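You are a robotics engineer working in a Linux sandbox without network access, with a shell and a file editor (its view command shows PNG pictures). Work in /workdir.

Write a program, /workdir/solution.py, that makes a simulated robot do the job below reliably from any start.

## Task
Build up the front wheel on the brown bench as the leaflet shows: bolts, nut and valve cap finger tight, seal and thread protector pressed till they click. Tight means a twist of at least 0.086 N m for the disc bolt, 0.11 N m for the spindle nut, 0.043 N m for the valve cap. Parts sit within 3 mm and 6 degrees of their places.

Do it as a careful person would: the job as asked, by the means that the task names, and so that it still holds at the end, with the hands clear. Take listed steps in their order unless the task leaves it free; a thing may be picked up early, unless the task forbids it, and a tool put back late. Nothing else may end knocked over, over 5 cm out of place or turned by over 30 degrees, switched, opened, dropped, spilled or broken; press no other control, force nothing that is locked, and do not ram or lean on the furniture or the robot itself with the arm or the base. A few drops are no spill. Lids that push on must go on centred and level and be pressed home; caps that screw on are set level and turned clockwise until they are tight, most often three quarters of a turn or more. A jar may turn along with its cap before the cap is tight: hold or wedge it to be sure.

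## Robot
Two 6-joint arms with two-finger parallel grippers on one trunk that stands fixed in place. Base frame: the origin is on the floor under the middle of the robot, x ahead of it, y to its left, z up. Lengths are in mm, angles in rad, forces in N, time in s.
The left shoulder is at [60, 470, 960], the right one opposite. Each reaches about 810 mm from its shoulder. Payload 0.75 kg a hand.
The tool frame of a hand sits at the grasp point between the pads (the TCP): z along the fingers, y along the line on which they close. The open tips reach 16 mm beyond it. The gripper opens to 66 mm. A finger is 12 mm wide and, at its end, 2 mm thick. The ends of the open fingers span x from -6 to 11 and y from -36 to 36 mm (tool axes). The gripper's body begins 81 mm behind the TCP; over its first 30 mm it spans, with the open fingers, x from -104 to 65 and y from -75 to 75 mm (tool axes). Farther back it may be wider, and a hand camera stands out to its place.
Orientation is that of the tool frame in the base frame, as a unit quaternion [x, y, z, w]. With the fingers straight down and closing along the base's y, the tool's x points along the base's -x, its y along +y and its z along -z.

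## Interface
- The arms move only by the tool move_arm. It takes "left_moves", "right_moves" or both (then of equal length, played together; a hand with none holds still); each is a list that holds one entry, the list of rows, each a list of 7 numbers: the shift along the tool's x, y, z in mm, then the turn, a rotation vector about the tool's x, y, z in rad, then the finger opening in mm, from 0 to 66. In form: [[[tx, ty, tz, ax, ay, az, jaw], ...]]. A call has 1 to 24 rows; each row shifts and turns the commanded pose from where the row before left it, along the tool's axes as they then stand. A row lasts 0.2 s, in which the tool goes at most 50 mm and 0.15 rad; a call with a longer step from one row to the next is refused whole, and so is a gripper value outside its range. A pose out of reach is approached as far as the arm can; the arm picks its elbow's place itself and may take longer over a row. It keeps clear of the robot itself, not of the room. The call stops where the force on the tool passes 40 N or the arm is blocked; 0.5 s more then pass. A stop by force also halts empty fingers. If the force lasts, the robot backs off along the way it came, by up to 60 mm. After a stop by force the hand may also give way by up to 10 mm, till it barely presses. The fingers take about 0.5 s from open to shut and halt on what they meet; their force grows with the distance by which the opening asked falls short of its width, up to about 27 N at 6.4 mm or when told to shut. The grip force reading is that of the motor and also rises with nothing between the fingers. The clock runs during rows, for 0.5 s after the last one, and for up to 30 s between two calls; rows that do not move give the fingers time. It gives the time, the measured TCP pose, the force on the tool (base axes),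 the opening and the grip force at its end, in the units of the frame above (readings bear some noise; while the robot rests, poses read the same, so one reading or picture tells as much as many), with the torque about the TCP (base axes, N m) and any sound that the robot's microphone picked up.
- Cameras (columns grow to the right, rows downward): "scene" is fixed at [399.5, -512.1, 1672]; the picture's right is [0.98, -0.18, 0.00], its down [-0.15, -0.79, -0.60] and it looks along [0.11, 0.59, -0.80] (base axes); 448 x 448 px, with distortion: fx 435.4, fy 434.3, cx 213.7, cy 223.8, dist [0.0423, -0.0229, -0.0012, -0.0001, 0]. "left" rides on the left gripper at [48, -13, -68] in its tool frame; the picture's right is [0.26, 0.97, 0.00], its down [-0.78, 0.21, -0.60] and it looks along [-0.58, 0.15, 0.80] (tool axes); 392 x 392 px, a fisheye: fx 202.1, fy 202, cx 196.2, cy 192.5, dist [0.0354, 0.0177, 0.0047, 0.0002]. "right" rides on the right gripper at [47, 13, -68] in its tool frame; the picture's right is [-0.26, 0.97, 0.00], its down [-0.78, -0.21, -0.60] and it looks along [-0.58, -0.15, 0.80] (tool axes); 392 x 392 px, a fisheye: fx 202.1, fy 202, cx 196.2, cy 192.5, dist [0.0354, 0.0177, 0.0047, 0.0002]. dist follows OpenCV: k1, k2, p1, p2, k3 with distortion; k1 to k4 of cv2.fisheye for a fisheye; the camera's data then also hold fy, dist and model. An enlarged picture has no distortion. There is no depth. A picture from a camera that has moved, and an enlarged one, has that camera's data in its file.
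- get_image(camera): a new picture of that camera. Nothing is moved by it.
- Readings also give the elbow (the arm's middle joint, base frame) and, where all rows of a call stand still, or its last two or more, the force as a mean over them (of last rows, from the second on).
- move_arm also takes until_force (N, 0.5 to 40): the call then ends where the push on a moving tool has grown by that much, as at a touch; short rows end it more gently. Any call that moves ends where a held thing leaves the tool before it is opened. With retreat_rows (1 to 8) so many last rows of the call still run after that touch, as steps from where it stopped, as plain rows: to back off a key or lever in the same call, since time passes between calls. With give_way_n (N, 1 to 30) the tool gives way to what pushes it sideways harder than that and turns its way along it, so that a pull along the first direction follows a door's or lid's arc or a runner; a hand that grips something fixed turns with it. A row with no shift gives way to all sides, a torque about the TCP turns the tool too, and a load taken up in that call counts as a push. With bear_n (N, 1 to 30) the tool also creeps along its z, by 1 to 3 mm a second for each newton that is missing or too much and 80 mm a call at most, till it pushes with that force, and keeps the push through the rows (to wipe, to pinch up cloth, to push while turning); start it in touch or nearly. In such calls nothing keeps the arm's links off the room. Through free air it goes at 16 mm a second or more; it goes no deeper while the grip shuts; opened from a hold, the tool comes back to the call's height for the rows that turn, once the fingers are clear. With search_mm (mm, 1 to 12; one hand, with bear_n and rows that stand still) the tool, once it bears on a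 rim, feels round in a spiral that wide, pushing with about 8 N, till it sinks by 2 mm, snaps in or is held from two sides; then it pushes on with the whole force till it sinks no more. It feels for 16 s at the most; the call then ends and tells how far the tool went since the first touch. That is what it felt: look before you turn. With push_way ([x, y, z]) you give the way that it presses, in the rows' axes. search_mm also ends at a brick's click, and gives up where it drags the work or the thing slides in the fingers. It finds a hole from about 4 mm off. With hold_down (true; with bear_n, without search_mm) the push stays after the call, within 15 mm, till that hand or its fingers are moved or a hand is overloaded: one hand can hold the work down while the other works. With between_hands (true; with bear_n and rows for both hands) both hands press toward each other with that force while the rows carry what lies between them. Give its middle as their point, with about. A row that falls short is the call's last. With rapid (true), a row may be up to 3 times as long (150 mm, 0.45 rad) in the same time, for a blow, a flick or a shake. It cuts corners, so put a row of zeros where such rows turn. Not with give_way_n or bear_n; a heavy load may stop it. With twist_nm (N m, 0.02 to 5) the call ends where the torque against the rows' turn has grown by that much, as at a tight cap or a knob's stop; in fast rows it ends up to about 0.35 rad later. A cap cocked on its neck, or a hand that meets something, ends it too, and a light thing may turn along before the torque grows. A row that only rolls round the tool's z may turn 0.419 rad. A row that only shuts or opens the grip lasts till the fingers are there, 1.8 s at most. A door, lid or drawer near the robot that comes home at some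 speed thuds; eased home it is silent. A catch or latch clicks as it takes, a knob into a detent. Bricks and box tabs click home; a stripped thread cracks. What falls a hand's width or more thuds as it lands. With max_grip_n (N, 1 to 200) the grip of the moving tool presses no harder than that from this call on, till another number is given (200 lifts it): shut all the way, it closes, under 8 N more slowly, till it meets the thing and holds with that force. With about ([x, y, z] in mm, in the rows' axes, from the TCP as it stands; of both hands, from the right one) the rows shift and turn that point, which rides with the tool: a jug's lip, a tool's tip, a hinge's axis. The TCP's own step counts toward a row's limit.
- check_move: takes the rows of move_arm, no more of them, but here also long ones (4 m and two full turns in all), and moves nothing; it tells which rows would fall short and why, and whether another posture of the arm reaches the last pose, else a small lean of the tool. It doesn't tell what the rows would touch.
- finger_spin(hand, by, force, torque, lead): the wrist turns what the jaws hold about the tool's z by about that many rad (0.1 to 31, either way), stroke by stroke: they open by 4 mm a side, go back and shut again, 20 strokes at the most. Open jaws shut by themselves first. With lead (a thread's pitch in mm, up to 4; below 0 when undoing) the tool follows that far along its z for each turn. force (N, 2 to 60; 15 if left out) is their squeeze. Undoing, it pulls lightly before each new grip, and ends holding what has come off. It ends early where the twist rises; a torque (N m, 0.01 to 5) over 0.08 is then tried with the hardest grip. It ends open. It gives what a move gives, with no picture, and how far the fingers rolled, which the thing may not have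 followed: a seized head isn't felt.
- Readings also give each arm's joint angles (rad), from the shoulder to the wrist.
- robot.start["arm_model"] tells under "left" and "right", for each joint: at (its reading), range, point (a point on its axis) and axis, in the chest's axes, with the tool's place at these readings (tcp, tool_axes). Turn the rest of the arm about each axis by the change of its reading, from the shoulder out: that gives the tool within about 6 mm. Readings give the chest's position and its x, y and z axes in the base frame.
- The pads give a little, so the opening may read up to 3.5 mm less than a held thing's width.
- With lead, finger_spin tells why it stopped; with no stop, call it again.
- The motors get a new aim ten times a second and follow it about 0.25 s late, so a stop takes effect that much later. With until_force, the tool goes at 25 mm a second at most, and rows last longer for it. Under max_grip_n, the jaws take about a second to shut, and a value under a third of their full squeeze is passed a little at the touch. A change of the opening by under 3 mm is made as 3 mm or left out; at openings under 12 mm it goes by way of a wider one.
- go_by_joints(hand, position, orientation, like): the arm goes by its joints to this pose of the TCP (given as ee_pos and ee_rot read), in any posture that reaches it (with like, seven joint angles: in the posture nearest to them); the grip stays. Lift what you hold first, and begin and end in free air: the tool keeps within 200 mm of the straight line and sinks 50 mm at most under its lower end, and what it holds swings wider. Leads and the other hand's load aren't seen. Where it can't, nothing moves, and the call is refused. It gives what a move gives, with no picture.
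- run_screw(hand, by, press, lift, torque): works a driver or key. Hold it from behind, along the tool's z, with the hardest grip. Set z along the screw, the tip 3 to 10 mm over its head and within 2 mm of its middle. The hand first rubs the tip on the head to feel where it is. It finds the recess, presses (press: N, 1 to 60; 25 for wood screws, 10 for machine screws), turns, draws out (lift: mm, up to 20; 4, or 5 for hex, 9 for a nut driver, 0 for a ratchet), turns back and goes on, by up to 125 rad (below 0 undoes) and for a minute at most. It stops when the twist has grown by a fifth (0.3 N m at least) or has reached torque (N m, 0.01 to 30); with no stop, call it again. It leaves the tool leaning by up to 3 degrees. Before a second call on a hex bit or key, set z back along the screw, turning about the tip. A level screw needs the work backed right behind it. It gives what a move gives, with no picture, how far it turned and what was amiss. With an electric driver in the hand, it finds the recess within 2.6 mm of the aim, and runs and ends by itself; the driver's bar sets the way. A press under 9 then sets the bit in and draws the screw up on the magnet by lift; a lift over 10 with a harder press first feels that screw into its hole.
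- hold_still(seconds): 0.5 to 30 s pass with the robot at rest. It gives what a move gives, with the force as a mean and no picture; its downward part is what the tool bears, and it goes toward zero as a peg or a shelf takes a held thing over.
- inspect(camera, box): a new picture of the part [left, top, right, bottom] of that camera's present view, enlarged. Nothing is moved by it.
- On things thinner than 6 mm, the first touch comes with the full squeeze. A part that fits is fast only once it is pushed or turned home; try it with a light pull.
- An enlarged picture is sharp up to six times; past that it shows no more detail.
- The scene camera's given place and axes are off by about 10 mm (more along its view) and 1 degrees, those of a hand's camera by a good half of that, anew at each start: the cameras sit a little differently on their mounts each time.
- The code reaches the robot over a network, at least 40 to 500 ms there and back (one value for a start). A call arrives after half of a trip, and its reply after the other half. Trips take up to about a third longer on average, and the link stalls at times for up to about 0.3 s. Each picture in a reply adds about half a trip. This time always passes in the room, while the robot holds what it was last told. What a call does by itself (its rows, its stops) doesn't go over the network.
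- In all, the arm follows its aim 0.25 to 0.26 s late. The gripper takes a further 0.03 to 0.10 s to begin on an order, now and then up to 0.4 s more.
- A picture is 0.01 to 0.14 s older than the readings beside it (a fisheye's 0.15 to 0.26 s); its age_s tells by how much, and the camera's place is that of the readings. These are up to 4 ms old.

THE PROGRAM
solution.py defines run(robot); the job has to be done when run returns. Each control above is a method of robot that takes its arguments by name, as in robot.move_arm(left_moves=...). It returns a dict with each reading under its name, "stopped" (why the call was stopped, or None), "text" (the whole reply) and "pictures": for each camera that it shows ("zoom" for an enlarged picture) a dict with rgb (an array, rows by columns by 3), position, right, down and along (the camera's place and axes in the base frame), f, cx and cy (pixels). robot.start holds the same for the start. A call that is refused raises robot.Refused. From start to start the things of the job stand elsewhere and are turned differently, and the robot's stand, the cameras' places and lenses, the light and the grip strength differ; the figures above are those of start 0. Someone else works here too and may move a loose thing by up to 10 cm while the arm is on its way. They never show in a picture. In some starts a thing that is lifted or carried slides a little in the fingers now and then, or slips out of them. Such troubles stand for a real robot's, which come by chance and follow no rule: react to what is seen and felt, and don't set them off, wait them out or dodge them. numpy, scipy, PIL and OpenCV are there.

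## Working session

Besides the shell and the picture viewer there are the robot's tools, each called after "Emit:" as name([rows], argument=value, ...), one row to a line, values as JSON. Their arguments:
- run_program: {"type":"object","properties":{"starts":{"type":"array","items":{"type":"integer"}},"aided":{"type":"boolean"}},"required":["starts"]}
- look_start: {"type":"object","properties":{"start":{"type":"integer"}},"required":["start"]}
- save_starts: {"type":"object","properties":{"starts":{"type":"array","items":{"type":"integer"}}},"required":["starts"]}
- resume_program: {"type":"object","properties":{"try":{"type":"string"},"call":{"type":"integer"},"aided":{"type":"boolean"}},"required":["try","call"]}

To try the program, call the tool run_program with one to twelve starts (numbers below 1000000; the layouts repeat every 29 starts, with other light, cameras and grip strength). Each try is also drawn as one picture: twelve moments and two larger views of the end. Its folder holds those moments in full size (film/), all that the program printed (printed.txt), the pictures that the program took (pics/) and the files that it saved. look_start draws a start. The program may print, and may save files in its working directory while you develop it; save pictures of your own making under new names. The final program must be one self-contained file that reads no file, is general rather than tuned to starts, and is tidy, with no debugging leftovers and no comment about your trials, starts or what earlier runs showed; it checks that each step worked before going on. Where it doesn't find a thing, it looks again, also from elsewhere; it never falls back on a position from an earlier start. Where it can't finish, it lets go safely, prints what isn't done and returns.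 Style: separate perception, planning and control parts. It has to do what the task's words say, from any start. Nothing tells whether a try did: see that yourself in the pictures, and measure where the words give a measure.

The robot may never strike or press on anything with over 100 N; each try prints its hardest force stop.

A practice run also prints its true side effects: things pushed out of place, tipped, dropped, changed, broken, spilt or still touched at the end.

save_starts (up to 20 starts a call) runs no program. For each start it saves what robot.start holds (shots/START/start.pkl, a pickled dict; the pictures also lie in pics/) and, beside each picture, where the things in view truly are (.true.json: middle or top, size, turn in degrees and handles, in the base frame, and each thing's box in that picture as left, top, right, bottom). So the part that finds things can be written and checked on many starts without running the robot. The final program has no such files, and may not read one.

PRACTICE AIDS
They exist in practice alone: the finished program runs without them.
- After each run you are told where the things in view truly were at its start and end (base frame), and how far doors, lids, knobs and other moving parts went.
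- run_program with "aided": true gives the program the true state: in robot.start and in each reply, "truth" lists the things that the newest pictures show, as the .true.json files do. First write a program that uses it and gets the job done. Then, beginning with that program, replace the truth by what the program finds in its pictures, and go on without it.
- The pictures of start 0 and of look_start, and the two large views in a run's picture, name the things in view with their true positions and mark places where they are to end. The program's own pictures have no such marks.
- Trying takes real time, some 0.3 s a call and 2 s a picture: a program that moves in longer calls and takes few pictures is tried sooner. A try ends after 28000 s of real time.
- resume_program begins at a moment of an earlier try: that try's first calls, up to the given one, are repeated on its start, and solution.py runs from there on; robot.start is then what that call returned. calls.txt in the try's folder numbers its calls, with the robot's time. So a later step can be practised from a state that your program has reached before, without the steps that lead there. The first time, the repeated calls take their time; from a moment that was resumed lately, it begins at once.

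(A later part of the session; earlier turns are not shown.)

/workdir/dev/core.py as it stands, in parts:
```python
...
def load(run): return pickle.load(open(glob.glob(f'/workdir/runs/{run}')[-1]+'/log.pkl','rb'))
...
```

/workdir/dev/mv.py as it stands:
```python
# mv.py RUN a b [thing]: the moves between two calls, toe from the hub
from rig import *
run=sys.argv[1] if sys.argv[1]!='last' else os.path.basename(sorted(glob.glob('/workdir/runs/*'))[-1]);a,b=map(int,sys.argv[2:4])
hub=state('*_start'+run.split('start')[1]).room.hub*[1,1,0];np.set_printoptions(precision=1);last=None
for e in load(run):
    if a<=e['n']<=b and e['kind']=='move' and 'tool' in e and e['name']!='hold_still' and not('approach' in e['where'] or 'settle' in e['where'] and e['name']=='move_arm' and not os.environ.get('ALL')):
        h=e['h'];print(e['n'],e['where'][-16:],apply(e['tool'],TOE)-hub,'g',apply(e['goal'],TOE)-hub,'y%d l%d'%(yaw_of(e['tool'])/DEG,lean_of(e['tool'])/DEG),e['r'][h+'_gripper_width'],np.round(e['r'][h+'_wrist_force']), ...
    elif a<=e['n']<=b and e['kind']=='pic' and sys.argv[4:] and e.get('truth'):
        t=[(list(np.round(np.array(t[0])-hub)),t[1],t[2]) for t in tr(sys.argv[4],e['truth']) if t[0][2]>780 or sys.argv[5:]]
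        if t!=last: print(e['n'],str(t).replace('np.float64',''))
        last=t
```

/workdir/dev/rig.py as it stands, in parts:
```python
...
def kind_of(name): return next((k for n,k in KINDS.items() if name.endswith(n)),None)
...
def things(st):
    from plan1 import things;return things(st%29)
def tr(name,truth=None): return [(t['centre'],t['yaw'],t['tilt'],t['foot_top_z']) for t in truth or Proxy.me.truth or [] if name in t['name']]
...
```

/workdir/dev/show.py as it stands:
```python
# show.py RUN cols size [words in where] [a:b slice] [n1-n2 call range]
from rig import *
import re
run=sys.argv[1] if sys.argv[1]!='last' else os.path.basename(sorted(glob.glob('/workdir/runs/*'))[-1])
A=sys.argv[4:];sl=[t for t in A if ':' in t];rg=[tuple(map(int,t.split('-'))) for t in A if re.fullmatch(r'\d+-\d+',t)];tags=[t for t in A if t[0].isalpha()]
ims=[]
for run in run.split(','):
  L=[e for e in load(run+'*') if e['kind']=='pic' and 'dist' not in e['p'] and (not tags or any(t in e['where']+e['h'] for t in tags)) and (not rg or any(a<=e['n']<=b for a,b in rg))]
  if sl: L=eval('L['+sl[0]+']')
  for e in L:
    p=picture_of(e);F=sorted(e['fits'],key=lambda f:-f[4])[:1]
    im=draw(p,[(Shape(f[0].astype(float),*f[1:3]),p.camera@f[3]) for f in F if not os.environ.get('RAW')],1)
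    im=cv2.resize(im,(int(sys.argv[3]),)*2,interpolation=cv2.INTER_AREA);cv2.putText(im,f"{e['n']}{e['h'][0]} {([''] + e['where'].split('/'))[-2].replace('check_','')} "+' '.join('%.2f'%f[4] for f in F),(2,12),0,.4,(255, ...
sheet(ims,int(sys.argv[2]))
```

```bash
cd /workdir; cat src/c_wshapes.py src/b_parts.py src/d_calib.py
```

```text
def disc_shape():
    """The disc's upper face, without its bolt holes."""
    shape = ring(28.65, 0, count=48) + ring(109.85, 0, count=48)
    for spoke in np.arange(8) * 45 * DEG:
        shape += arc(54.9, spoke + 10 * DEG, spoke + 35 * DEG)
        shape += arc(82.5, spoke + 8 * DEG, spoke + 37 * DEG)
        for side in (-5.95, 5.95):
            shape += line(rot_z(spoke) @ [57, side, 0], rot_z(spoke) @ [80, side, 0], 4)
    return shape


def fingers_shape(opening):
    """The outline of the fingertips as the camera sees it, in the tool's frame."""
    corners = np.array([[7.83, 0.22, 16.47], [-1.89, 0.02, 16.1], [7.9, 1.75, 16.45],
                        [-12.41, 2.87, -13.8], [13.08, 12.26, -8.8]]) + [0, opening / 2, 0]
    return sum((line(*corners[ends] * [1, side, 1]) for side in (-1, 1)
                for ends in ([0, 1], [2, 4], [1, 3])), Shape())


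DISC_SHAPE = sum((ring(4.2, 0, hole, 12) for hole in BOLT_HOLES), disc_shape())
HUB_SHAPE = sum((ring(3.55, 0, hole, 14) for hole in BOLT_HOLES),
                ring(50, 0, count=80) + ring(5, 45, count=24) + wall(6, 8, 44) + solid(6, -20, 8)
                + solid(28.5, 0, 4))
SPINDLE_SHAPE = ring(5, 45, count=24) + wall(6, 8, 44)


@dataclass(frozen=True, eq=False)
class Kind:
    """A small part. Its frame is in the middle of its underside, with any flats facing along y."""
    name: str
    shape: Shape
    width: float
    height: float
    toe: float              # height at which the fingers end when they hold it
    flats: bool = False
    squeeze: float = 0.0    # the opening that is asked for to hold it
    underside: Shape = field(default_factory=Shape)     # what shows only once it is lifted


TUBE = Kind("distance tube", ring(9.5, 60) + ring(6.8, 60) + wall(9.35, 0, 60) + ring(9.4, 0),
            19, 60, 46)
BEARING = Kind("ball bearing", ring(6.1, 12) + ring(9.5, 12) + ring(15.5, 12) + ring(17.8, 12),
               37, 12, 4, underside=ring(18.5, 0.7) + wall(18.5, 0.7, 11.5))
SEAL = Kind("dust seal", ring(17.4, 7.8) + ring(11.7, 7.8) + ring(18.3, 7.2) + ring(18.3, 1)
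            + solid(18.3, 1, 7.2), 36.6, 7.8, 1.3, squeeze=29)
BOLT = Kind("disc bolt", hexagon(12, 24) + ring(8.3, 15.3) + solid(6.5, 15.3, 24),
            12, 24, 16.5, flats=True,
            underside=wall(4, 1, 14) + ring(8.3, 14) + solid(8.3, 14, 15.3))
COLLAR = Kind("short collar", ring(10.1, 21.5) + ring(6.4, 21.5) + wall(10.5, 0, 21.5)
              + ring(10.5, 0), 21, 21.5, 10)
WASHER = Kind("washer", ring(13, 2.5) + ring(6.4, 2.5), 26, 2.5, -4)
NUT = Kind("spindle nut", hexagon(19, 10) + ring(6.2, 10), 19, 10, 1.8, flats=True,
           underside=sum((line(corner, corner + 10 * UP) for corner in 11 * level(SIXTHS)),
                         hexagon(19, 0.2) + solid(9.4, 0.2, 10)))
CAP = Kind("valve cap", ring(4, 15.2) + wall(6, 0, 13.2) + ring(6, 0), 12, 15.2, 4)
PROTECTOR = Kind("thread protector", ring(6, 16) + wall(9.6, 0, 12.9) + ring(9.6, 0), 19.2, 16, 4)
STEM = Kind("valve", ring(3, 15) + wall(3.8, 0, 14.2), 7.6, 15, 0)

# How high the underside of each part is once it's home.
SEATS = {TUBE: 790, BEARING: 850, SEAL: 862, BOLT: 854.5, COLLAR: 862, WASHER: 884, NUT: 886.7,
         CAP: 868.8, PROTECTOR: 900}


@dataclass(frozen=True)
class Thread:
    catch: float            # height of the part's underside where the thread takes it
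    pitch: float
    toe: float              # height on the part at which the fingers end when they turn it
    pinch: float            # opening asked: the fingers slip at two to three times the twist needed


THREADS = {BOLT: Thread(862, 1.25, 15.8, 4), NUT: Thread(894, 1.25, 2.8, 15),
           CAP: Thread(871, 0.8, 4.5, 7)}


@dataclass(frozen=True)
class Signs:
    """What gives a kind of part away on the bench."""
    rings: tuple            # radii of the edges round its top
    patch: float            # radius at which its top has the tint
    hue: float = None       # from 0 for red through yellow to green; None for grey
    count: int = 1
    rest: float = 0.0       # how high over the bench its holder keeps it


KIT = {TUBE: Signs((6.8, 9.3), 8), BEARING: Signs((9.5, 15.5, 18), 12.5, 16 * DEG),
       SEAL: Signs((11.4, 18.2), 15), BOLT: Signs((6.3,), 3, 75 * DEG, count=4, rest=6),
       COLLAR: Signs((6.4, 10.1), 8.2), WASHER: Signs((6.4, 13), 10, rest=14),
       NUT: Signs((6.2, 10), 7.8), CAP: Signs((6,), 2, 150 * DEG),
       PROTECTOR: Signs((9.6,), 4, 3 * DEG)}
DISC_REST = BENCH + 19.75       # the disc's upper face as it lies on its rest


@dataclass(eq=False)
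class Part:
    """One of the things of a kind, with its pose as last seen."""
    kind: Kind
    pose: np.ndarray
    landmark: object = None
    stand: object = None    # what it is set in or on, if not the bench

    @property
    def place(self):
        return self.pose[:3, 3]

    @property
    def middle(self):
        return apply(self.pose, self.kind.height / 2 * UP)

    @property
    def top(self):
        return apply(self.pose, self.kind.height * UP)


# =====================================================================================
# The workplace and the kit (heights over the floor; all else is measured from the spindle)
# =====================================================================================

BENCH, BEARING_TOP, FLANGE, SPIGOT, SPINDLE_TOP = 740.0, 862.0, 865.0, 869.0, 910.0
BOLT_HOLES = np.array([(28, -28, 0), (28, 28, 0), (-28, -28, 0), (-28, 28, 0)], float)
VALVE = np.array([-171.4, -15.0, 877.2 - FLANGE])
DISC_THICKNESS = 3.5
DISC_TOP = FLANGE + DISC_THICKNESS

# Points of the hand, in the tool's frame.
TIP = np.array([3.0, 0.0, 16.2])      # between the middles of the fingertips
TOE = np.array([10.7, 0.0, 17.3])     # between those of their corners that a lean brings lowest
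PAD = np.array([4.4, 0.0, 11.0])      # where the axis of a held part passes
LENS = np.array([48.0, 0.0, -70.0])   # about where the camera is
SHOULDERS = {"left": (60, 470, 960), "right": (60, -470, 960)}
CAMERA_MOUNTS = {"left": pose(from_rotvec([-0.5434, -0.4183, 1.2642]), [48.3, -12.4, -70.2]),
                 "right": pose(from_rotvec([-0.4478, -0.5824, 1.7592]), [48.0, 12.6, -67.5])}


# =====================================================================================
# Perception: calibration of the arms and their cameras on the things they see
# =====================================================================================

@dataclass
class Sighting:
    side: str
    joints: np.ndarray
    landmark: int
    from_tool: np.ndarray
    information: np.ndarray


class Calibration:
    """The errors of the arms' readings and the poses of the landmarks, solved together.

    For each arm the unknowns are six joint offsets, the twist of the hand on the wrist, the give
    of four joints under the arm's weight, four errors of length and two tilts of its foot.
    """
    SPREAD = np.r_[np.array([0.8, 0.7, 0.8, 3, 2, 3]) * DEG, 1, 0.5, 1.5, np.full(3, 0.5 * DEG),
                   np.array([0.03, 0.05, 0.15, 0.1]) * DEG, 1.5, 1.5, 1, 1, np.full(2, 0.5 * DEG)]
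    EXPECTED = np.r_[np.zeros(8), -1.3, np.zeros(3), np.array([0, 0, -0.18, -0.11]) * DEG, np.zeros(6)]
    JITTER = np.diag(np.r_[np.full(3, 0.2), np.full(3, 0.08 * DEG)] ** 2)

    def __init__(self, linkages):
        self.linkages, self.mounts = linkages, dict(CAMERA_MOUNTS)
        self.errors = {side: self.EXPECTED.copy() for side in linkages}
        self.landmarks, self.priors, self.sightings = {}, {}, []

    def weight_torques(self, side, q):
        """What the arm's own weight asks of the four joints after the waist, in N m."""
        tool, points, axes = self.linkages[side].frames(q)
        centres = np.array([0.3 * points[1] + 0.7 * points[2], 0.4 * points[2] + 0.6 * points[3],
                            points[3] + 85 * tool[:3, 2] - 8 * tool[:3, 0]])
        borne = np.array([[8, 7.5, 10], [0, 7.5, 10], [0, 0, 10], [0, 0, 10]]) / 1000
        moments = borne @ centres - borne.sum(1)[:, None] * points[1:5]
        return axes[1:5, 1] * moments[:, 0] - axes[1:5, 0] * moments[:, 1]

    def offsets(self, side, q):
        errors = self.errors[side]
        return errors[:6] + np.r_[0, errors[12:16] * self.weight_torques(side, q), 0]

    def length_axes(self, side, q):
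        """The ways in which the four errors of length shift the tool."""
        _, points, axes = self.linkages[side].frames(q)
        return np.vstack([unit(np.diff(points[1:4], axis=0)), axes[1], UP])

    def foot(self, side):
        tilt = from_rotvec([*self.errors[side][20:], 0])
        return turned(np.eye(4), tilt, self.linkages[side].shoulder)

    def true_tool(self, side, q):
        q, errors = q + self.offsets(side, q), self.errors[side]
        tool = shifted(self.linkages[side].tool(q), errors[16:20] @ self.length_axes(side, q))
        return nudged(self.foot(side) @ tool, errors[6:12])

    def joints_for(self, side, tool):
        """The readings of the joints at which the tool truly has this pose."""
        linkage, errors = self.linkages[side], self.errors[side]
        tool = nudged(inverse(self.foot(side)) @ tool, -errors[6:12])
        shift = errors[16:20] @ self.length_axes(side, linkage.joints(tool))
        q = linkage.joints(shifted(tool, -shift))
        return q - self.offsets(side, q)

    def joints_at(self, side, picture):
        return self.linkages[side].joints(picture.reported @ inverse(CAMERA_MOUNTS[side]))

    def new_landmark(self, guess, spread):
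        key = len(self.landmarks)
        self.landmarks[key], self.priors[key] = guess, (guess, np.array(spread, float))
        return key

    def add(self, side, picture, landmark, fit, size_doubt):
        depth = np.r_[inverse(fit.from_camera)[:3, 3], 0, 0, 0] * size_doubt
        doubt = self.JITTER + np.outer(depth, depth)
        information = fit.information @ np.linalg.inv(np.eye(6) + doubt @ fit.information)
        self.sightings.append(Sighting(side, self.joints_at(side, picture), landmark,
                                       self.mounts[side] @ fit.from_camera, information))
        for _ in range(2):
            self.improve()

    def misfit(self, sighting):
        """The twist from a landmark to where it was seen, and its slopes by the arm's errors."""
        side, q = sighting.side, sighting.joints
        slopes = np.zeros((6, len(self.SPREAD)))
        slopes[:, 6:12] = adjoint(inverse(sighting.from_tool))
        seen = self.true_tool(side, q) @ sighting.from_tool
        own_axes = np.kron(np.eye(2), seen[:3, :3].T)
        slopes[:, :6] = own_axes @ self.linkages[side].jacobian(q, seen[:3, 3])
        slopes[:, 12:16] = slopes[:, 1:5] * self.weight_torques(side, q)
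        slopes[:3, 16:20] = (self.length_axes(side, q) @ seen[:3, :3]).T
        slopes[:, 20:] = adjoint(inverse(shifted(seen, -self.linkages[side].shoulder)))[:, 3:5]
        return twist_between(self.landmarks[sighting.landmark], seen), slopes

    def improve(self):
        """One Gauss-Newton step in which sightings that disagree count for less."""
        n = len(self.SPREAD)
        columns = {side: np.arange(n) + n * i for i, side in enumerate(self.errors)}
        columns.update({key: np.arange(6) + 2 * n + 6 * key for key in self.landmarks})
        spread = np.concatenate([self.SPREAD] * 2 + [s for _, s in self.priors.values()])
        drift = np.concatenate([e - self.EXPECTED for e in self.errors.values()]
                               + [twist_between(self.priors[key][0], now)
                                  for key, now in self.landmarks.items()])
        terms = []
        for sighting in self.sightings:
            misfit, slopes = self.misfit(sighting)
            used = np.r_[columns[sighting.side], columns[sighting.landmark]]
            terms.append((used, misfit, np.hstack([slopes, -np.eye(6)]), sighting.information))
        step = None
        for _ in range(3):
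            normal, pull = np.diag(spread ** -2), drift / spread ** 2
            for used, misfit, slopes, information in terms:
                left = np.zeros(6) if step is None else misfit + slopes @ step[used]
                weighted = slopes.T @ information / (1 + left @ information @ left / 25)
                normal[np.ix_(used, used)] += weighted @ slopes
                pull[used] += weighted @ misfit
            step = -np.linalg.solve(normal, pull)
        for side in self.errors:
            self.errors[side] += step[columns[side]]
        for key in self.landmarks:
            self.landmarks[key] = nudged(self.landmarks[key], step[columns[key]])
```

```bash
cd /workdir/dev; python3 - <<'EOF'
from rig import *
for st in range(29):
    print(st,[(t['name'][-6:],t['centre'],t.get('tilt')) for n,t in things(st) if kind_of(t['name']) and t.get('tilt',0)>5],end='; ')
print()
for run,name in (('060_start17','bolt'),('060_start5','collar'),('060_start29','seal'),('060_start13','brake'),('060_start9','tube'),('060_start9','nut'),('060_start5','bearing'),('060_start11','seal'),('060_start26','collar')):
    last=None;print(run,name);k=0
    for e in load(run):
        if e['kind']=='pic' and e.get('truth'):
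            t=[(tuple(t[0]),t[2]) for t in tr(name,e['truth']) if name!='bolt' or t[0][0]<480]
            if t and t!=last and k<9: print('  ',e['n'],t,end='');last=t;k+=1
    print()
EOF
grep -h height ../runs/060*/said.txt | grep -v bolt | cut -d' ' -f4- | sort -s -k1,2 | awk '{$1=$1};1' | grep -v "nut\|cap" | cut -c1-100
```

```text
0 []; 1 []; 2 []; 3 []; 4 []; 5 []; 6 []; 7 []; 8 []; 9 []; 10 [('c bolt', [467.0, -252.0, 749.0], 103)]; 11 []; 12 []; 13 []; 14 []; 15 []; 16 [('c bolt', [461.0, -211.0, 749.0], 103)]; 17 [('c bolt', [416.0, -213.0, 749.0], 103)]; 18 []; 19 []; 20 []; 21 []; 22 []; 23 []; 24 []; 25 [('c bolt', [351.0, -120.0, 749.0], 103)]; 26 []; 27 []; 28 []; 
060_start17 bolt
   3 [((416.0, -213.0, 749.0), 103)]   1049 [((416.0, -213.0, 749.0), 103), ((382.0, 62.0, 793.0), 0)]   1067 [((416.0, -213.0, 749.0), 103), ((385.0, 61.0, 759.0), 0)]   1083 [((416.0, -213.0, 749.0), 103)]   1327 [((416.0, -213.0, 749.0), 103), ((384.0, 64.0, 793.0), 1)]   1339 [((416.0, -213.0, 749.0), 103), ((384.0, 60.0, 759.0), 0)]   1355 [((416.0, -213.0, 749.0), 103)]   1657 [((416.0, -213.0, 749.0), 103), ((385.0, 62.0, 792.0), 1)]   1671 [((416.0, -213.0, 749.0), 103), ((385.0, 63.0, 759.0), 0)]
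060_start5 collar
   3 [((553.0, -124.0, 751.0), 0)]   690 [((562.0, -187.0, 751.0), 90)]
060_start29 seal
   3 [((467.0, -157.0, 744.0), 0)]   547 [((375.0, 11.0, 872.0), 0)]   550 [((410.0, 56.0, 762.0), 1)]   563 [((411.0, 59.0, 744.0), 0)]   578 [((706.0, 181.0, 924.0), 3)]   582 [((705.0, 180.0, 867.0), 0)]
060_start13 brake
   3 [((489.0, 551.0, 758.0), 0)]   593 [((627.0, 578.0, 754.0), 174)]   709 [((599.0, 539.0, 755.0), 173)]   804 [((601.0, 123.0, 871.0), 175)]
060_start9 tube
   3 [((574.0, -144.0, 770.0), 0)]   287 [((575.0, -142.0, 770.0), 0)]   349 [((283.0, 6.0, 855.0), 1)]   352 [((306.0, 55.0, 789.0), 0)]   362 [((309.0, 59.0, 770.0), 0)]   377 [((604.0, 331.0, 959.0), 0)]   391 [((604.0, 330.0, 927.0), 1)]   397 [((605.0, 330.0, 820.0), 0)]
060_start9 nut
   3 [((369.0, 206.0, 745.0), 0)]   1836 [((271.0, 129.0, 868.0), 7)]   1906 [((604.0, 334.0, 930.0), 180)]   1920 [((606.0, 330.0, 909.0), 179)]   1927 [((605.0, 330.0, 899.0), 180)]   1939 [((605.0, 330.0, 898.0), 180)]   1960 [((605.0, 330.0, 897.0), 180)]   1975 [((605.0, 330.0, 895.0), 180)]   2013 [((605.0, 330.0, 893.0), 180)]
060_start5 bearing
   3 [((509.0, -177.0, 746.0), 0)]   333 [((512.0, -178.0, 746.0), 0)]   387 [((319.0, -140.0, 869.0), 0)]   390 [((351.0, -99.0, 763.0), 1)]   400 [((354.0, -99.0, 746.0), 0)]   419 [((605.0, 283.0, 926.0), 0)]   427 [((605.0, 280.0, 908.0), 1)]   440 [((605.0, 280.0, 870.0), 1)]   496 [((605.0, 280.0, 856.0), 0)]
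060_start11 seal
   3 [((353.0, -149.0, 744.0), 0)]   469 [((353.0, -150.0, 744.0), 0)]   550 [((352.0, -149.0, 825.0), 1)]   553 [((604.0, 180.0, 928.0), 0)]   562 [((605.0, 179.0, 904.0), 1)]   575 [((606.0, 178.0, 870.0), 16)]   590 [((605.0, 180.0, 866.0), 0)]
060_start26 collar
   3 [((381.0, -84.0, 751.0), 0)]   274 [((289.0, -104.0, 751.0), 0)]   370 [((295.0, -95.0, 751.0), 0)]   1027 [((250.0, 111.0, 871.0), 0)]   1031 [((274.0, 61.0, 770.0), 0)]   1041 [((276.0, 59.0, 751.0), 0)]
< check_seat:108 < slip_on:117 < carry_out:29 < run:11 Trouble("the distance tube isn't to be seen i
ball bearing 866.31 [ 1.32 -0.55 863.96] 0.01 0.84 1.00 [(864.0, 127.0)]
ball bearing 852.73 [ 1.07 -0.6 850.49] 0.01 0.83 0.87 [(850.0, 134.0)]
ball bearing 852.53 [ 1.35 -0.63 849.9 ] 0.01 0.78 1.00 [(850.0, 134.0)]
ball bearing 850.02 [ 0.21 -0.44 849.42] 0.00 1.00 0.77 [(850.0, 134.0)]
ball bearing 865.78 [ 1.52 -0.34 863.17] 0.01 0.84 1.00 [(863.0, 104.0)]
ball bearing 850.34 [ 0.48 0.09 849.6 ] -0.00 0.99 0.78 [(850.0, 110.0)]
ball bearing 865.79 [ 1.1 -0.62 863.46] 0.02 0.90 1.00 [(864.0, -69.0)]
ball bearing 850.26 [ 0.68 0.1 849.3 ] -0.00 0.98 0.80 [(850.0, -72.0)]
ball bearing 864.71 [ 0.14 -0.43 864.19] 0.00 0.94 1.00 [(865.0, -103.0)]
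ball bearing 849.51 [ 0.45 0.33 849.07] 0.00 0.99 0.76 [(850.0, -100.0)]
ball bearing 864.82 [ 0.17 -0.11 864.72] -0.00 0.94 1.00 [(865.0, -42.0)]
ball bearing 849.60 [ 0.43 -0.47 849.14] 0.00 0.96 0.66 [(850.0, -42.0)]
ball bearing 864.57 [ 0.3 0.28 864.14] 0.01 0.95 1.00 [(865.0, -137.0)]
ball bearing 849.22 [ 0.09 0.02 849.12] 0.00 1.00 0.79 [(850.0, -137.0)]
ball bearing 864.63 [ -0.08 0. 864.89] 0.00 0.96 1.00 [(865.0, -74.0)]
ball bearing 852.27 [ 0.77 -0.08 850.84] 0.00 0.82 0.85 [(850.0, -76.0)]
ball bearing 863.45 [ 0.11 -0.01 863.32] -0.01 0.95 1.00 [(864.0, 87.0)]
ball bearing 849.30 [ -0.16 -0.46 849.32] -0.00 1.00 0.75 [(850.0, 93.0)]
ball bearing 866.21 [ -0.02 -0.11 866.47] -0.00 0.98 1.00 [(865.0, -169.0)]
ball bearing 850.72 [ 0.98 -0.16 849.78] -0.00 0.98 0.69 [(850.0, -169.0)]
ball bearing 865.04 [ 0.54 -0.9 863.58] -0.00 0.93 1.00 [(864.0, 147.0)]
ball bearing 850.49 [ 0.5 -0.41 849.4 ] -0.00 0.97 0.84 [(850.0, 144.0)]
ball bearing 865.50 [ 0.35 -0.33 864.81] 0.00 0.97 1.00 [(866.0, 49.0)]
ball bearing 850.78 [ 0.71 -0.18 849.61] 0.00 0.97 0.84 [(850.0, 55.0)]
distance tube 789.58 [ -0.64 0.83 791.96] 0.00 0.89 0.83 [(790.0, -140.0)]
distance tube 790.11 [ -0.71 0.04 791.57] 0.00 0.89 0.83 [(790.0, 148.0)]
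distance tube 790.12 [ -0.89 0.19 792.09] 0.00 0.95 0.91 [(790.0, -34.0)]
distance tube 788.48 [ -1.19 0.37 791.55] 0.00 0.95 0.89 [(790.0, -130.0)]
distance tube 796.23 [ 1.12 -0.81 794.82] 0.00 0.46 0.61 [(790.0, -19.0)]
distance tube 796.25 [ 0.91 -0.74 795.12] 0.00 0.33 0.65 [(790.0, -19.0)]
distance tube 796.13 [ 0.94 -0.5 795.5 ] 0.00 0.00 0.00 [(790.0, -19.0)]
distance tube 796.29 [ 1.42 0.1 795.5 ] 0.00 0.00 0.00 [(790.0, -19.0)]
distance tube 791.51 [ 0.02 -0.07 791.7 ] -0.00 0.56 0.35 [(790.0, -19.0)]
distance tube 789.11 [ -0.95 0.24 791.57] 0.00 0.96 1.00 [(790.0, 156.0)]
distance tube 789.45 [ -1.17 -0.34 791.68] 0.00 0.91 0.78 [(790.0, 158.0)]
distance tube 790.35 [ -1.02 0.34 792.78] 0.00 1.00 0.91 [(790.0, -152.0)]
distance tube 791.95 [ -0.16 -0.06 792.46] 0.00 0.68 0.41 [(790.0, 11.0)]
distance tube 795.06 [ 0.56 -0.63 794.27] -0.00 0.40 0.65 [(790.0, 46.0)]
distance tube 794.67 [ 0.34 -0.59 793.99] 0.00 0.38 0.60 [(790.0, 46.0)]
distance tube 795.99 [ 0.49 0.97 795.5 ] 0.00 0.00 0.00 [(790.0, 46.0)]
distance tube 794.22 [ 0.63 -0.5 793.41] -0.00 0.42 0.52 [(790.0, 46.0)]
distance tube 794.03 [ 0.45 -0.47 793.36] -0.00 0.42 0.54 [(790.0, 46.0)]
distance tube 796.28 [ 1.32 -0.11 795.5 ] 0.00 0.00 0.00 [(790.0, 46.0)]
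distance tube 794.09 [ 0.8 -0.69 792.95] -0.00 0.42 0.52 [(790.0, 46.0)]
distance tube 795.34 [ 0.09 -0.94 794.16] 0.00 0.33 0.59 [(790.0, 46.0)]
distance tube 796.29 [ 1.36 -0.12 795.5 ] 0.00 0.00 0.00 [(790.0, 46.0)]
distance tube 794.80 [ 0.65 -0.53 793.99] 0.00 0.36 0.61 [(790.0, 46.0)]
distance tube 794.20 [ 0.39 -0.37 793.74] -0.00 0.38 0.57 [(790.0, 46.0)]
distance tube 796.28 [ 1.32 -0.11 795.5 ] 0.00 0.00 0.00 [(790.0, 46.0)]
distance tube 796.17 [ 0.82 -1.02 794.93] -0.00 0.42 0.78 [(790.0, 46.0)]
distance tube 794.15 [ 0.4 -0.28 793.77] 0.00 0.42 0.52 [(790.0, 46.0)]
distance tube 796.59 [ 1.6 -0.63 795.71] 0.00 0.44 0.20 [(790.0, 46.0)]
distance tube 790.67 [ -0.67 0.17 792.18] 0.00 0.96 1.00 [(790.0, -133.0)]
distance tube 790.56 [ -0.78 -0.77 792.05] 0.00 0.88 0.91 [(790.0, 72.0)]
dust seal 863.47 [ 0.34 0.28 863.25] -0.00 0.48 1.00 [(860.0, 157.0)]
dust seal 862.56 [ -0.74 0.4 863.86] 0.00 0.82 1.00 [(862.0, 167.0)]
dust seal 867.03 [ -0.46 -0.3 867.53] -0.00 0.45 1.00 [(862.0, -77.0)]
dust seal 861.91 [ -1.15 0.43 863.85] 0.00 0.87 1.00 [(862.0, -75.0)]
dust seal 862.87 [ -1.33 0.78 865.36] 0.00 0.81 1.00 [(864.0, -23.0)]
dust seal 862.01 [ -0.69 0.53 863.47] 0.01 0.88 1.00 [(862.0, -23.0)]
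dust seal 862.36 [ -1.21 0.48 864.44] 0.00 0.74 1.00 [(864.0, -12.0)]
dust seal 861.33 [ -1.36 0.42 863.65] 0.00 0.88 1.00 [(862.0, -12.0)]
dust seal 862.80 [ -1.4 0.03 864.02] 0.00 0.78 1.00 [(864.0, -32.0)]
dust seal 861.52 [ -1.58 0.15 862.89] 0.00 0.83 1.00 [(862.0, -32.0)]
dust seal 863.33 [ -0.79 0.35 864.79] 0.00 0.83 1.00 [(864.0, 51.0)]
dust seal 861.68 [ -1.12 0.37 863.76] 0.00 0.91 1.00 [(862.0, 55.0)]
dust seal 865.04 [ -1.29 0.08 866.78] 0.00 0.73 1.00 [(863.0, -6.0)]
dust seal 861.97 [ -1.52 0.28 864.16] 0.00 0.82 1.00 [(862.0, -1.0)]
dust seal 863.23 [ -1.18 0.01 864.99] 0.00 0.72 1.00 [(864.0, 128.0)]
dust seal 862.07 [ -1.01 -0.05 863.56] 0.00 0.70 1.00 [(862.0, 130.0)]
dust seal 862.82 [ -1.3 -0.27 864.87] 0.00 0.83 1.00 [(864.0, -63.0)]
dust seal 862.10 [ -1.02 -0.19 863.77] 0.00 0.91 1.00 [(862.0, -63.0)]
dust seal 862.36 [ -1.6 0. 864.75] 0.00 0.82 1.00 [(864.0, -59.0)]
dust seal 861.66 [ -1.4 -0.13 863.86] 0.00 0.85 1.00 [(862.0, -59.0)]
short collar 860.03 [ -0.64 0.16 860.99] -0.00 0.89 1.00 [(862.0, 60.0)]
short collar 860.51 [ -0.65 -0.47 861.44] 0.00 0.85 1.00 [(862.0, -88.0)]
the distance tube isn't to be seen in its place @see_height<check_seat<slip_on
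the distance tube isn't to be seen in its place @see_height<check_seat<slip_on
the distance tube isn't to be seen in its place @see_height<check_seat<slip_on
the distance tube isn't to be seen in its place @see_height<check_seat<slip_on
the distance tube isn't to be seen in its place @see_height<check_seat<slip_on
the distance tube isn't to be seen in its place @see_height<check_seat<slip_on
thread protector 899.97 [ 0.18 -0.37 899.74] -0.00 0.84 1.00 [(900.0, -48.0)]
washer 882.81 [ -0.7 0.07 883.77] -0.00 0.96 1.00 [(883.0, -23.0)]
washer 883.12 [ -0.52 -0.01 883.77] -0.00 0.98 1.00 [(884.0, -132.0)]
```

```bash
cd /workdir/dev; grep -h "height spindle" ../runs/060_start21/said.txt ../runs/060_start9/said.txt | cut -c1-110 | awk 'NR<9||NR>22'; awk '{x=substr($1,2)+0; if(x>=685&&x<=770)print}' ../runs/060_start1/said.txt | cut -c1-150; python3 show.py 060_start1 4 260 686-697 750-759; cp /tmp/m.png /tmp/a.png;  python3 show.py 060_start21 4 260 1840-1876; cp /tmp/m.png /tmp/b.png; python3 show.py 060_start29 4 260 560-582; cp /tmp/m.png /tmp/c.png; cat > st.py <<'EOF'
import cv2,numpy as np,sys
ims=[cv2.imread(f'/tmp/{n}.png') for n in sys.argv[1]];w=max(i.shape[1] for i in ims)
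cv2.imwrite('/tmp/m.png',np.vstack([np.pad(i,((0,0),(0,w-i.shape[1]),(0,0))) for i in ims]))
EOF
python3 st.py abc; python3 mv.py 060_start29 563 582 seal
```

```text
[1768 2695s] height spindle nut 893.94 [ -0.29  -0.57 894.39] -20.42 0.75 1.00 [(894.0, -170.0)]
[1782 2726s] height spindle nut 892.76 [ -0.25  -0.35 893.08] -20.95 0.75 1.00 [(893.0, -171.0)]
[1797 2757s] height spindle nut 890.95 [ -0.28  -0.51 891.34] -21.27 0.75 1.00 [(892.0, -171.0)]
[1812 2788s] height spindle nut 889.77 [ -0.3   -0.65 890.28] -21.42 0.76 1.00 [(890.0, -171.0)]
[1827 2820s] height spindle nut 888.80 [ -0.46  -0.38 889.22] -21.33 0.78 1.00 [(889.0, -171.0)]
[1842 2851s] height spindle nut 887.26 [ -0.19  -0.58 887.68] -21.17 0.78 1.00 [(888.0, -171.0)]
[1857 2883s] height spindle nut 886.11 [ -0.27  -0.73 886.76] -17.69 0.74 1.00 [(887.0, -167.0)]
[1891 2929s] height spindle nut 886.31 [  0.12  -0.19 886.33] -20.63 0.73 1.00 [(887.0, -170.0)]
[685 903s] cp 5
[688 905s] wheel [ 0.21 -0.09  0.  ] -0.00 0.87
[697 928s] TROUBLE the disc bolt isn't where it was @see<take<ferry_to_stand<fetch
[708 945s] wheel [0.41 0.   0.  ] 0.02 0.84
[746 987s] found again disc bolt [ 291.1  -241.25  746.  ]
[750 995s] wheel [0.43 0.02 0.  ] 0.03 0.86
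[759 1019s] TROUBLE the disc bolt isn't where it was @see<take<ferry_to_stand<fetch
[770 1035s] wheel [0.67 0.06 0.  ] 0.05 0.84
563 []
565 ake/hover/travel [-295.2 -120.7  820.4] g [-294.2 -122.1  821.3] y20 l44 48.8 [-1.  1.  3.]  
566 fetch/fetch/take [-294.3 -122.5  757.4] g [-294.2 -122.1  756.3] y20 l44 48.8 [-5. 10.  4.]  
569 fetch/fetch/take [-293.5 -122.3  742.5] g [-294.2 -122.   741.3] y20 l45 48.8 [-4.  9.  5.]  
571 etch/take/settle [-293.6 -123.1  741.8] g [-294.2 -122.   741.3] y20 l44 48.8 [-3.  8.  4.]  
573 etch/take/settle [-294.  -122.3  741.8] g [-294.2 -122.   741.3] y20 l44 48.8 [-6. 11.  5.]  
574 /fetch/take/grip [-294.4 -123.6  741.3] g [-294.2 -122.   741.3] y20 l44 30.3 [-2.  5.  3.]  
575 fetch/fetch/take [-295.9 -120.5  820.1] g [-294.2 -122.   821.3] y20 l44 30.3 [ 2. -4. -7.]  
576 art/enter/travel [  0.3   2.5 925.1] g [  0.   -0.  925.8] y-25 l44 30.3 [ 1. -1.  4.]  
578 [([(2.0), (-3.0), (924.0)], -71.0, 3)]
580 settle/move/rest [ -2.8  -0.  918.3] g [ -2.5  -0.1 918.6] y-26 l46 28.1 [ 2. -1. -2.]  
582 [([(1.0), (-4.0), (867.0)], -83.0, 0)]
```

View /tmp/m.png

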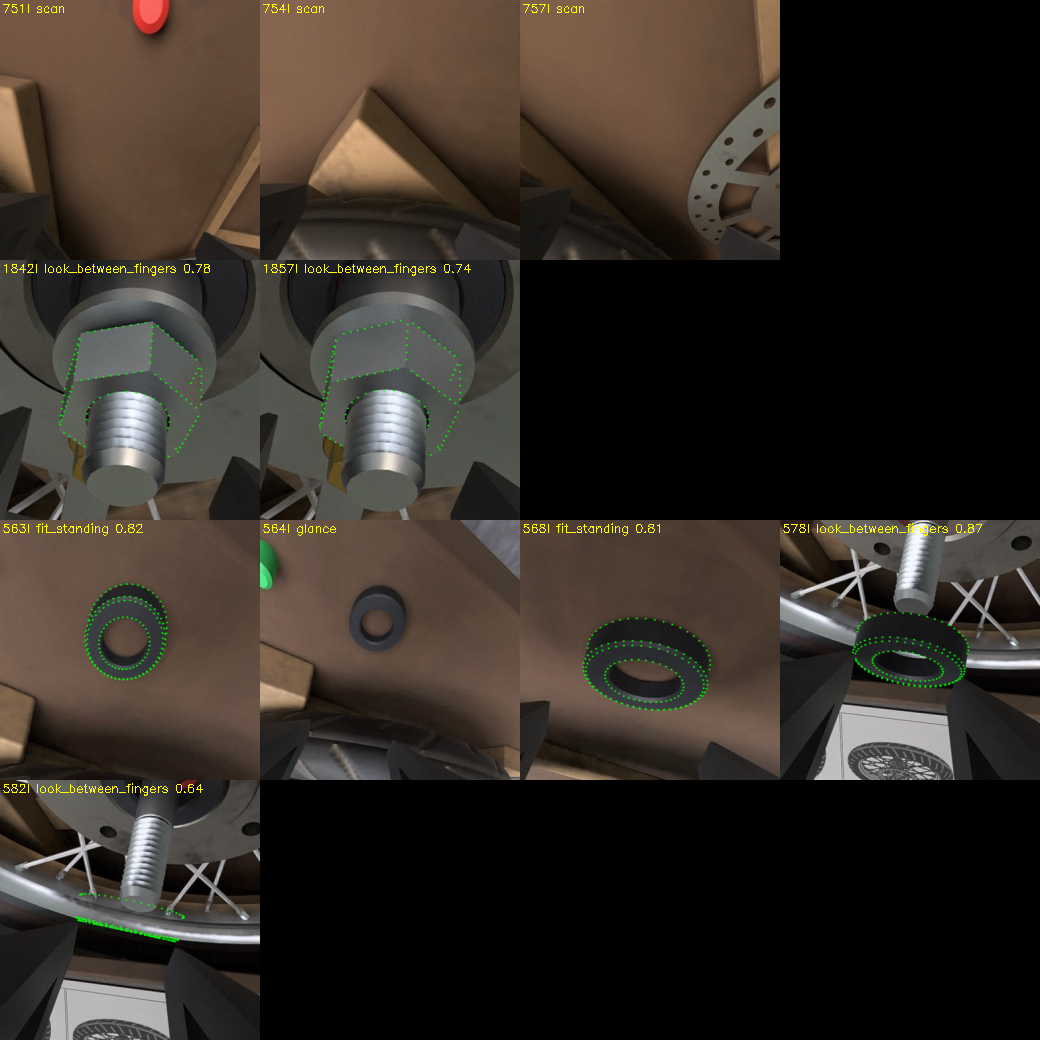

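```bash
cd /workdir; cat src/c_vision.py
```

```text
# =====================================================================================
# Perception: pictures, and fitting the known shapes to their edges
# =====================================================================================

class Picture:
    """A picture with its lens. `camera` is the best known pose, `reported` the robot's own."""

    def __init__(self, data):
        self.data, self.rgb = data, data["rgb"]
        u, _, v = np.linalg.svd(np.c_[data["right"], data["down"], data["along"]])
        self.reported = self.camera = pose(u @ v, data["position"])
        self.size, self.centre = self.rgb.shape[1], np.array([data["cx"], data["cy"]]) - 0.5
        self.tone = cv2.GaussianBlur(16 * np.sqrt(self.rgb.astype(np.float32) + 5), (0, 0), 0.8)
        self.free = np.zeros(self.rgb.shape[:2], np.float32)
        self.free[2:-2, 2:-2] = 1
        self.screens = []

    def lens(self, points):
        """Pixels of points that are given in the camera's own axes."""
        d = self.data
        xy = points[..., :2] / np.maximum(points[..., 2:], 1e-3)
        if d.get("model") == "fisheye":
            angle = np.arctan2(length(points[..., :2]), points[..., 2])[..., None]
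            xy = unit(points[..., :2]) * angle * np.polyval([*d["dist"][::-1], 1], angle ** 2)
        elif "dist" in d:
            k1, k2, _, _, k3 = d["dist"]
            xy = xy * np.polyval([k3, k2, k1, 1], np.minimum(length(xy) ** 2, 1))[..., None]
        return xy * [d["f"], d.get("fy", d["f"])] + self.centre

    def pixels(self, points):
        return self.lens(apply(inverse(self.camera), points))

    def at_height(self, pixel, z):
        """Where the ray through a pixel of an enlarged picture meets the level z."""
        ray = self.camera[:3, :3] @ [*(pixel - self.centre), self.data["f"]]
        return self.camera[:3, 3] + ray * (z - self.camera[2, 3]) / ray[2]

    def on_level(self, point, z):
        """The place on the level z that shows where this point does."""
        eye = self.camera[:3, 3]
        return eye + (point - eye) * (z - eye[2]) / (point - eye)[2]

    def scale_at(self, point):
        """Pixels to the mm."""
        return self.data["f"] / max(apply(inverse(self.camera), point)[2], 1.0)

    def hide(self, points, margin=2):
        """Leaves out what the hull of these points covers."""
        hull = cv2.convexHull(np.clip(self.pixels(points), -9000, 9000).astype(np.int32))
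        cv2.fillConvexPoly(self.free, hull, 0)
        cv2.polylines(self.free, [hull], True, 0, 2 * margin + 1)

    def keep(self, points):
        """Leaves out all but what the hull of these points covers."""
        before = self.free.copy()
        self.hide(points, 0)
        self.free = before - self.free

    def unscreened(self, points):
        """Which points, in the camera's axes, lie behind none of the screens (convex bodies)."""
        shown = np.ones(len(points), bool)
        for faces in self.screens:
            rates = points @ faces[:, :3].T + 1e-9
            crossings = -faces[:, 3] / rates
            shown &= (np.where(rates < 0, crossings, 0).max(1)
                      > np.where(rates > 0, crossings, 1).min(1).clip(max=0.98))
        return shown

    @staticmethod
    def sample(layer, pixels):
        flat = np.clip(pixels, -9, 9000).astype(np.float32).reshape(-1, pixels.shape[-2], 2)
        out = [cv2.remap(layer, flat[i:i + 30000], None, cv2.INTER_LINEAR,
                         borderMode=cv2.BORDER_REPLICATE) for i in range(0, len(flat), 30000)]
        return np.concatenate(out).reshape(pixels.shape[:-1] + layer.shape[2:])

    def contrast(self, pixels, normals, gap=1.0):
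        """Size of the step in colour across each of these edge points."""
        step = (self.sample(self.tone, pixels + gap * normals)
                - self.sample(self.tone, pixels - gap * normals))
        return colour_step(step) * self.sample(self.free, pixels)

    def colour(self, points):
        """Median colour at those of the points that are in view, or None."""
        pixels = self.pixels(points)
        seen = self.sample(self.free, pixels) > 0.5
        if seen.mean() < 0.25:
            return None
        return np.median(self.sample(self.rgb, pixels)[seen], axis=0)


def colour_step(step):
    """Size of a difference in tone, with a change of hue counting more than one of shade."""
    grey = step.mean(-1)
    return np.sqrt(grey ** 2 + 3 * ((step - grey[..., None]) ** 2).mean(-1))


@dataclass
class Shape:
    """The edges by which a thing is known, in its own frame, and what may hide them."""
    edges: np.ndarray = field(default_factory=lambda: np.zeros((0, 6)))
    walls: tuple = ()
    solids: tuple = ()

    def __add__(self, other):
        return Shape(np.vstack([self.edges, other.edges]), self.walls + other.walls,
                     self.solids + other.solids)

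    def narrowed(self, factor):
        """The same shape squashed along y."""
        return Shape(self.edges * np.tile([1, factor, 1], 2), (),
                     tuple((x, y, factor * r, low, high) for x, y, r, low, high in self.solids))

    def moved(self, frame):
        """Its edges after a change of pose."""
        return Shape(np.hstack([apply(frame, self.edges[:, :3]),
                                self.edges[:, 3:] @ frame[:3, :3].T]))

    def above(self, z):
        return Shape(self.edges[self.edges[:, 2] > z],
                     tuple((x, y, r, max(low, z), high) for x, y, r, low, high in self.walls
                           if high > z + 3), self.solids)

    def seen_from(self, eye):
        """Points and directions of the edges and outlines that show from there."""
        edges = [self.edges]
        for x, y, radius, low, high in self.walls:
            toward = eye[:2] - [x, y]
            spread = np.arccos(min(radius / length(toward), 1))
            for side in (-spread, spread):
                foot = radius * level(heading(toward) + side) + [x, y, 0]
                edges.append(line(foot + low * UP, foot + high * UP).edges)
        edges = np.vstack(edges)
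        points, sight = edges[:, :3], eye - edges[:, :3]
        shown = np.ones(len(edges), bool)
        for x, y, radius, low, high in self.solids:
            ends = np.sort((np.array([low + 0.2, high - 0.2]) - points[:, 2:])
                           / (sight[:, 2:] + 1e-9)).clip(0, 1)
            to_axis = [x, y] - points[:, :2]
            t = ((to_axis * sight[:, :2]).sum(1) / (length(sight[:, :2]) ** 2 + 1e-9))
            gap = length(to_axis - t.clip(ends[:, 0], ends[:, 1])[:, None] * sight[:, :2])
            shown &= (gap > radius - 0.15) | (ends[:, 0] == ends[:, 1])
        return edges[shown, :3], edges[shown, 3:]


def line(a, b, spacing=1.5):
    a, b = np.array(a, float), np.array(b, float)
    count = max(2, int(length(b - a) / spacing))
    t = (np.arange(count)[:, None] + 1) / (count + 1)
    return Shape(np.hstack([a + t * (b - a), np.tile(unit(b - a), (count, 1))]))


def ring(radius, z, at=(0, 0), count=None):
    angles = np.linspace(0, 2 * np.pi, count or int(16 + 2 * radius), endpoint=False)
    return Shape(np.hstack([radius * level(angles) + [at[0], at[1], z], level(angles + np.pi / 2)]))


def arc(radius, start, end, count=6):
    angles = np.linspace(start, end, count)
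    return Shape(np.hstack([radius * level(angles), level(angles + np.pi / 2)]))


def polygon(corners, spacing=1.5):
    return sum((line(a, b, spacing) for a, b in zip(corners, np.roll(corners, -1, 0))), Shape())


def hexagon(across, z):
    """Its flats face along y."""
    return polygon(across / np.sqrt(3) * level(SIXTHS) + z * UP, 1.2)


def solid(radius, low, high, at=(0, 0)):
    return Shape(solids=((at[0], at[1], radius, low, high),))


def wall(radius, low, high, at=(0, 0)):
    return Shape(walls=((at[0], at[1], radius, low, high),)) + solid(radius, low, high, at)


@dataclass
class Fit:
    """A shape matched in a picture: its pose, the same from the camera, and how sure it is."""
    pose: np.ndarray
    from_camera: np.ndarray
    information: np.ndarray
    support: float
    in_view: float

    def good(self, support=0.6, in_view=0.4):
        return self.support >= support and self.in_view >= in_view


def outline(picture, shape, from_camera):
    """The shape's points that face the camera, their pixels and the edges' normals there."""
    points, along = shape.seen_from(inverse(from_camera)[:3, 3])
    shown = picture.unscreened(apply(from_camera, points))
    points, along = points[shown], along[shown]
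    pixels = picture.lens(apply(from_camera, points))
    tangents = unit(picture.lens(apply(from_camera, points + 0.05 * along)) - pixels)
    return points, pixels, tangents[:, ::-1] * [1, -1]


def nearest_edges(picture, pixels, normals, reach):
    """For each point the distance to the likeliest edge along its normal, and a weight."""
    half = np.ceil(2.5 * reach) + 3
    offsets = np.arange(-half, half + 0.1, 0.5)
    probes = pixels[:, None] + offsets[:, None] * normals[:, None]
    tones = picture.sample(picture.tone, probes)
    slope = colour_step(tones[:, 4:] - tones[:, :-4])
    before, here, after, offsets = slope[:, :-2], slope[:, 1:-1], slope[:, 2:], offsets[3:-3]
    peaks = (here > before) & (here >= after) & (here > 3.5)
    peaks &= picture.sample(picture.free, probes)[:, 3:-3] > 0.99
    score = peaks * np.minimum(here, 40) * np.exp(-0.5 * (offsets / reach) ** 2)
    best = np.arange(len(pixels)), score.argmax(1)
    bend = np.minimum(before[best] - 2 * here[best] + after[best], -1e-6)
    found = score[best] > 0
    distance = offsets[best[1]] + 0.25 * (before[best] - after[best]) / bend
    return np.where(found, distance, 0), found * np.minimum(here[best] / 15, 1)


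def fit_shape(picture, shape, guess, slack, reaches=(3, 2, 2, 1.5, 1, 1)):
    """Moves the shape from a guess onto the picture's edges; slack is the guess's spread."""
    start = from_camera = inverse(picture.camera) @ guess
    prior = np.diag(1 / np.square(slack))
    for reach in reaches:
        points, pixels, normals = outline(picture, shape, from_camera)
        free = picture.sample(picture.free, pixels) > 0.5 if len(points) else np.zeros(1, bool)
        if free.sum() < 8:
            return Fit(guess, start, np.zeros((6, 6)), 0.0, 0.0)
        points, pixels, normals = points[free], pixels[free], normals[free]
        distance, weight = nearest_edges(picture, pixels, normals, reach)
        pull = np.stack([((picture.lens(apply(from_camera, points + 0.01 * axis)) - pixels)
                          * normals).sum(1) / 0.01 for axis in np.eye(3)], 1)
        slopes = np.hstack([pull, np.cross(points, pull)])
        step, drift = np.zeros(6), twist_between(start, from_camera)
        for _ in range(4):
            trust = weight / (1 + ((distance - slopes @ step) / (0.5 * reach)) ** 2) / reach ** 2
            information = slopes.T @ (slopes * trust[:, None])
            step = np.linalg.solve(information + prior,
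                                   slopes.T @ (trust * distance) - prior @ drift)
        from_camera = nudged(from_camera, step)
    found = picture.camera @ from_camera
    limit = max(0.9, 0.3 * picture.scale_at(found[:3, 3]))
    on_edge = (weight > 0.3) & (np.abs(distance - slopes @ step) < limit)
    return Fit(found, from_camera, information, on_edge.mean(), free.mean())


def edge_score(picture, shape, guess, gap=1.5):
    """How well the shape in this pose lies on edges, from 0 to 1."""
    _, pixels, normals = outline(picture, shape, inverse(picture.camera) @ guess)
    contrast = picture.contrast(pixels, normals, gap)
    return (contrast / (contrast + 10)).mean()


def sweep_shape(picture, shape, guesses, reach, gap=1.5, keep=1):
    """Slides each guess level by up to reach mm; gives the poses that lie best on edges."""
    found = []
    for guess in guesses:
        points, pixels, normals = outline(picture, shape, inverse(picture.camera) @ guess)
        if not len(points):
            continue
        thin = slice(None, None, max(1, len(points) // 70))
        middle = apply(guess, [0, 0, np.median(points[:, 2])])
        half = min(reach * picture.scale_at(middle), picture.size / 2)
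        steps = np.arange(-np.ceil(half / gap), np.ceil(half / gap) + 1) * gap
        shifts = np.stack(np.meshgrid(steps, steps), -1).reshape(-1, 2)
        shifts = shifts[length(shifts) <= half + gap]
        contrast = picture.contrast(pixels[thin] + shifts[:, None], normals[thin], gap)
        score = (contrast / (contrast + 15)).mean(1)
        for _ in range(keep):
            best = score.argmax()
            place = picture.at_height(picture.pixels(middle) + shifts[best], middle[2])
            found.append((score[best], shifted(guess, place - middle)))
            score[length(shifts - shifts[best]) < 4 * gap] = 0
    return [guess for _, guess in sorted(found, key=lambda item: -item[0])]


def search_shape(picture, shape, guesses, reach, slack, tries=4, gap=2.0):
    """The best fit of a shape within reach mm of any of the guesses."""
    starts = sweep_shape(picture, shape, guesses, reach, gap, keep=2)[:tries] or guesses[:1]
    fits = [fit_shape(picture, shape, start, slack) for start in starts]
    return max(fits, key=lambda fit: fit.support * min(fit.in_view, 0.6))


def spot_rings(picture, middle, reach, radii, grain=0.5, count=6):
    """Places on the level of middle round which edges run at these radii, with their scores."""
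    def square(half):
        steps = np.arange(-int(half / grain), int(half / grain) + 1) * grain
        return steps + 1j * steps[:, None]

    grid, spokes = square(reach + max(radii)), square(max(radii) + 3 * grain)
    places = middle + np.stack([grid.real, grid.imag, 0 * grid.real], -1)
    pixels = picture.pixels(places)
    along_y, along_x = np.gradient(picture.sample(picture.tone, pixels), axis=(0, 1))
    edges = ((along_x + 1j * along_y) ** 2).mean(-1)
    edges *= picture.sample(picture.free, pixels) / (np.abs(edges) + 9)
    band = sum(np.exp(-0.5 * ((np.abs(spokes) - r) / grain) ** 2) / r for r in radii)
    kernel = band / band.sum() * np.exp(2j * np.angle(spokes))
    score = cv2.filter2D(edges.real, -1, kernel.real) + cv2.filter2D(edges.imag, -1, kernel.imag)
    peaks = (score == cv2.dilate(score, np.ones((15, 15)))) & (np.abs(grid) < reach)
    order = np.argsort(-score[peaks])[:count]
    return list(zip(places[peaks][order], score[peaks][order]))
```

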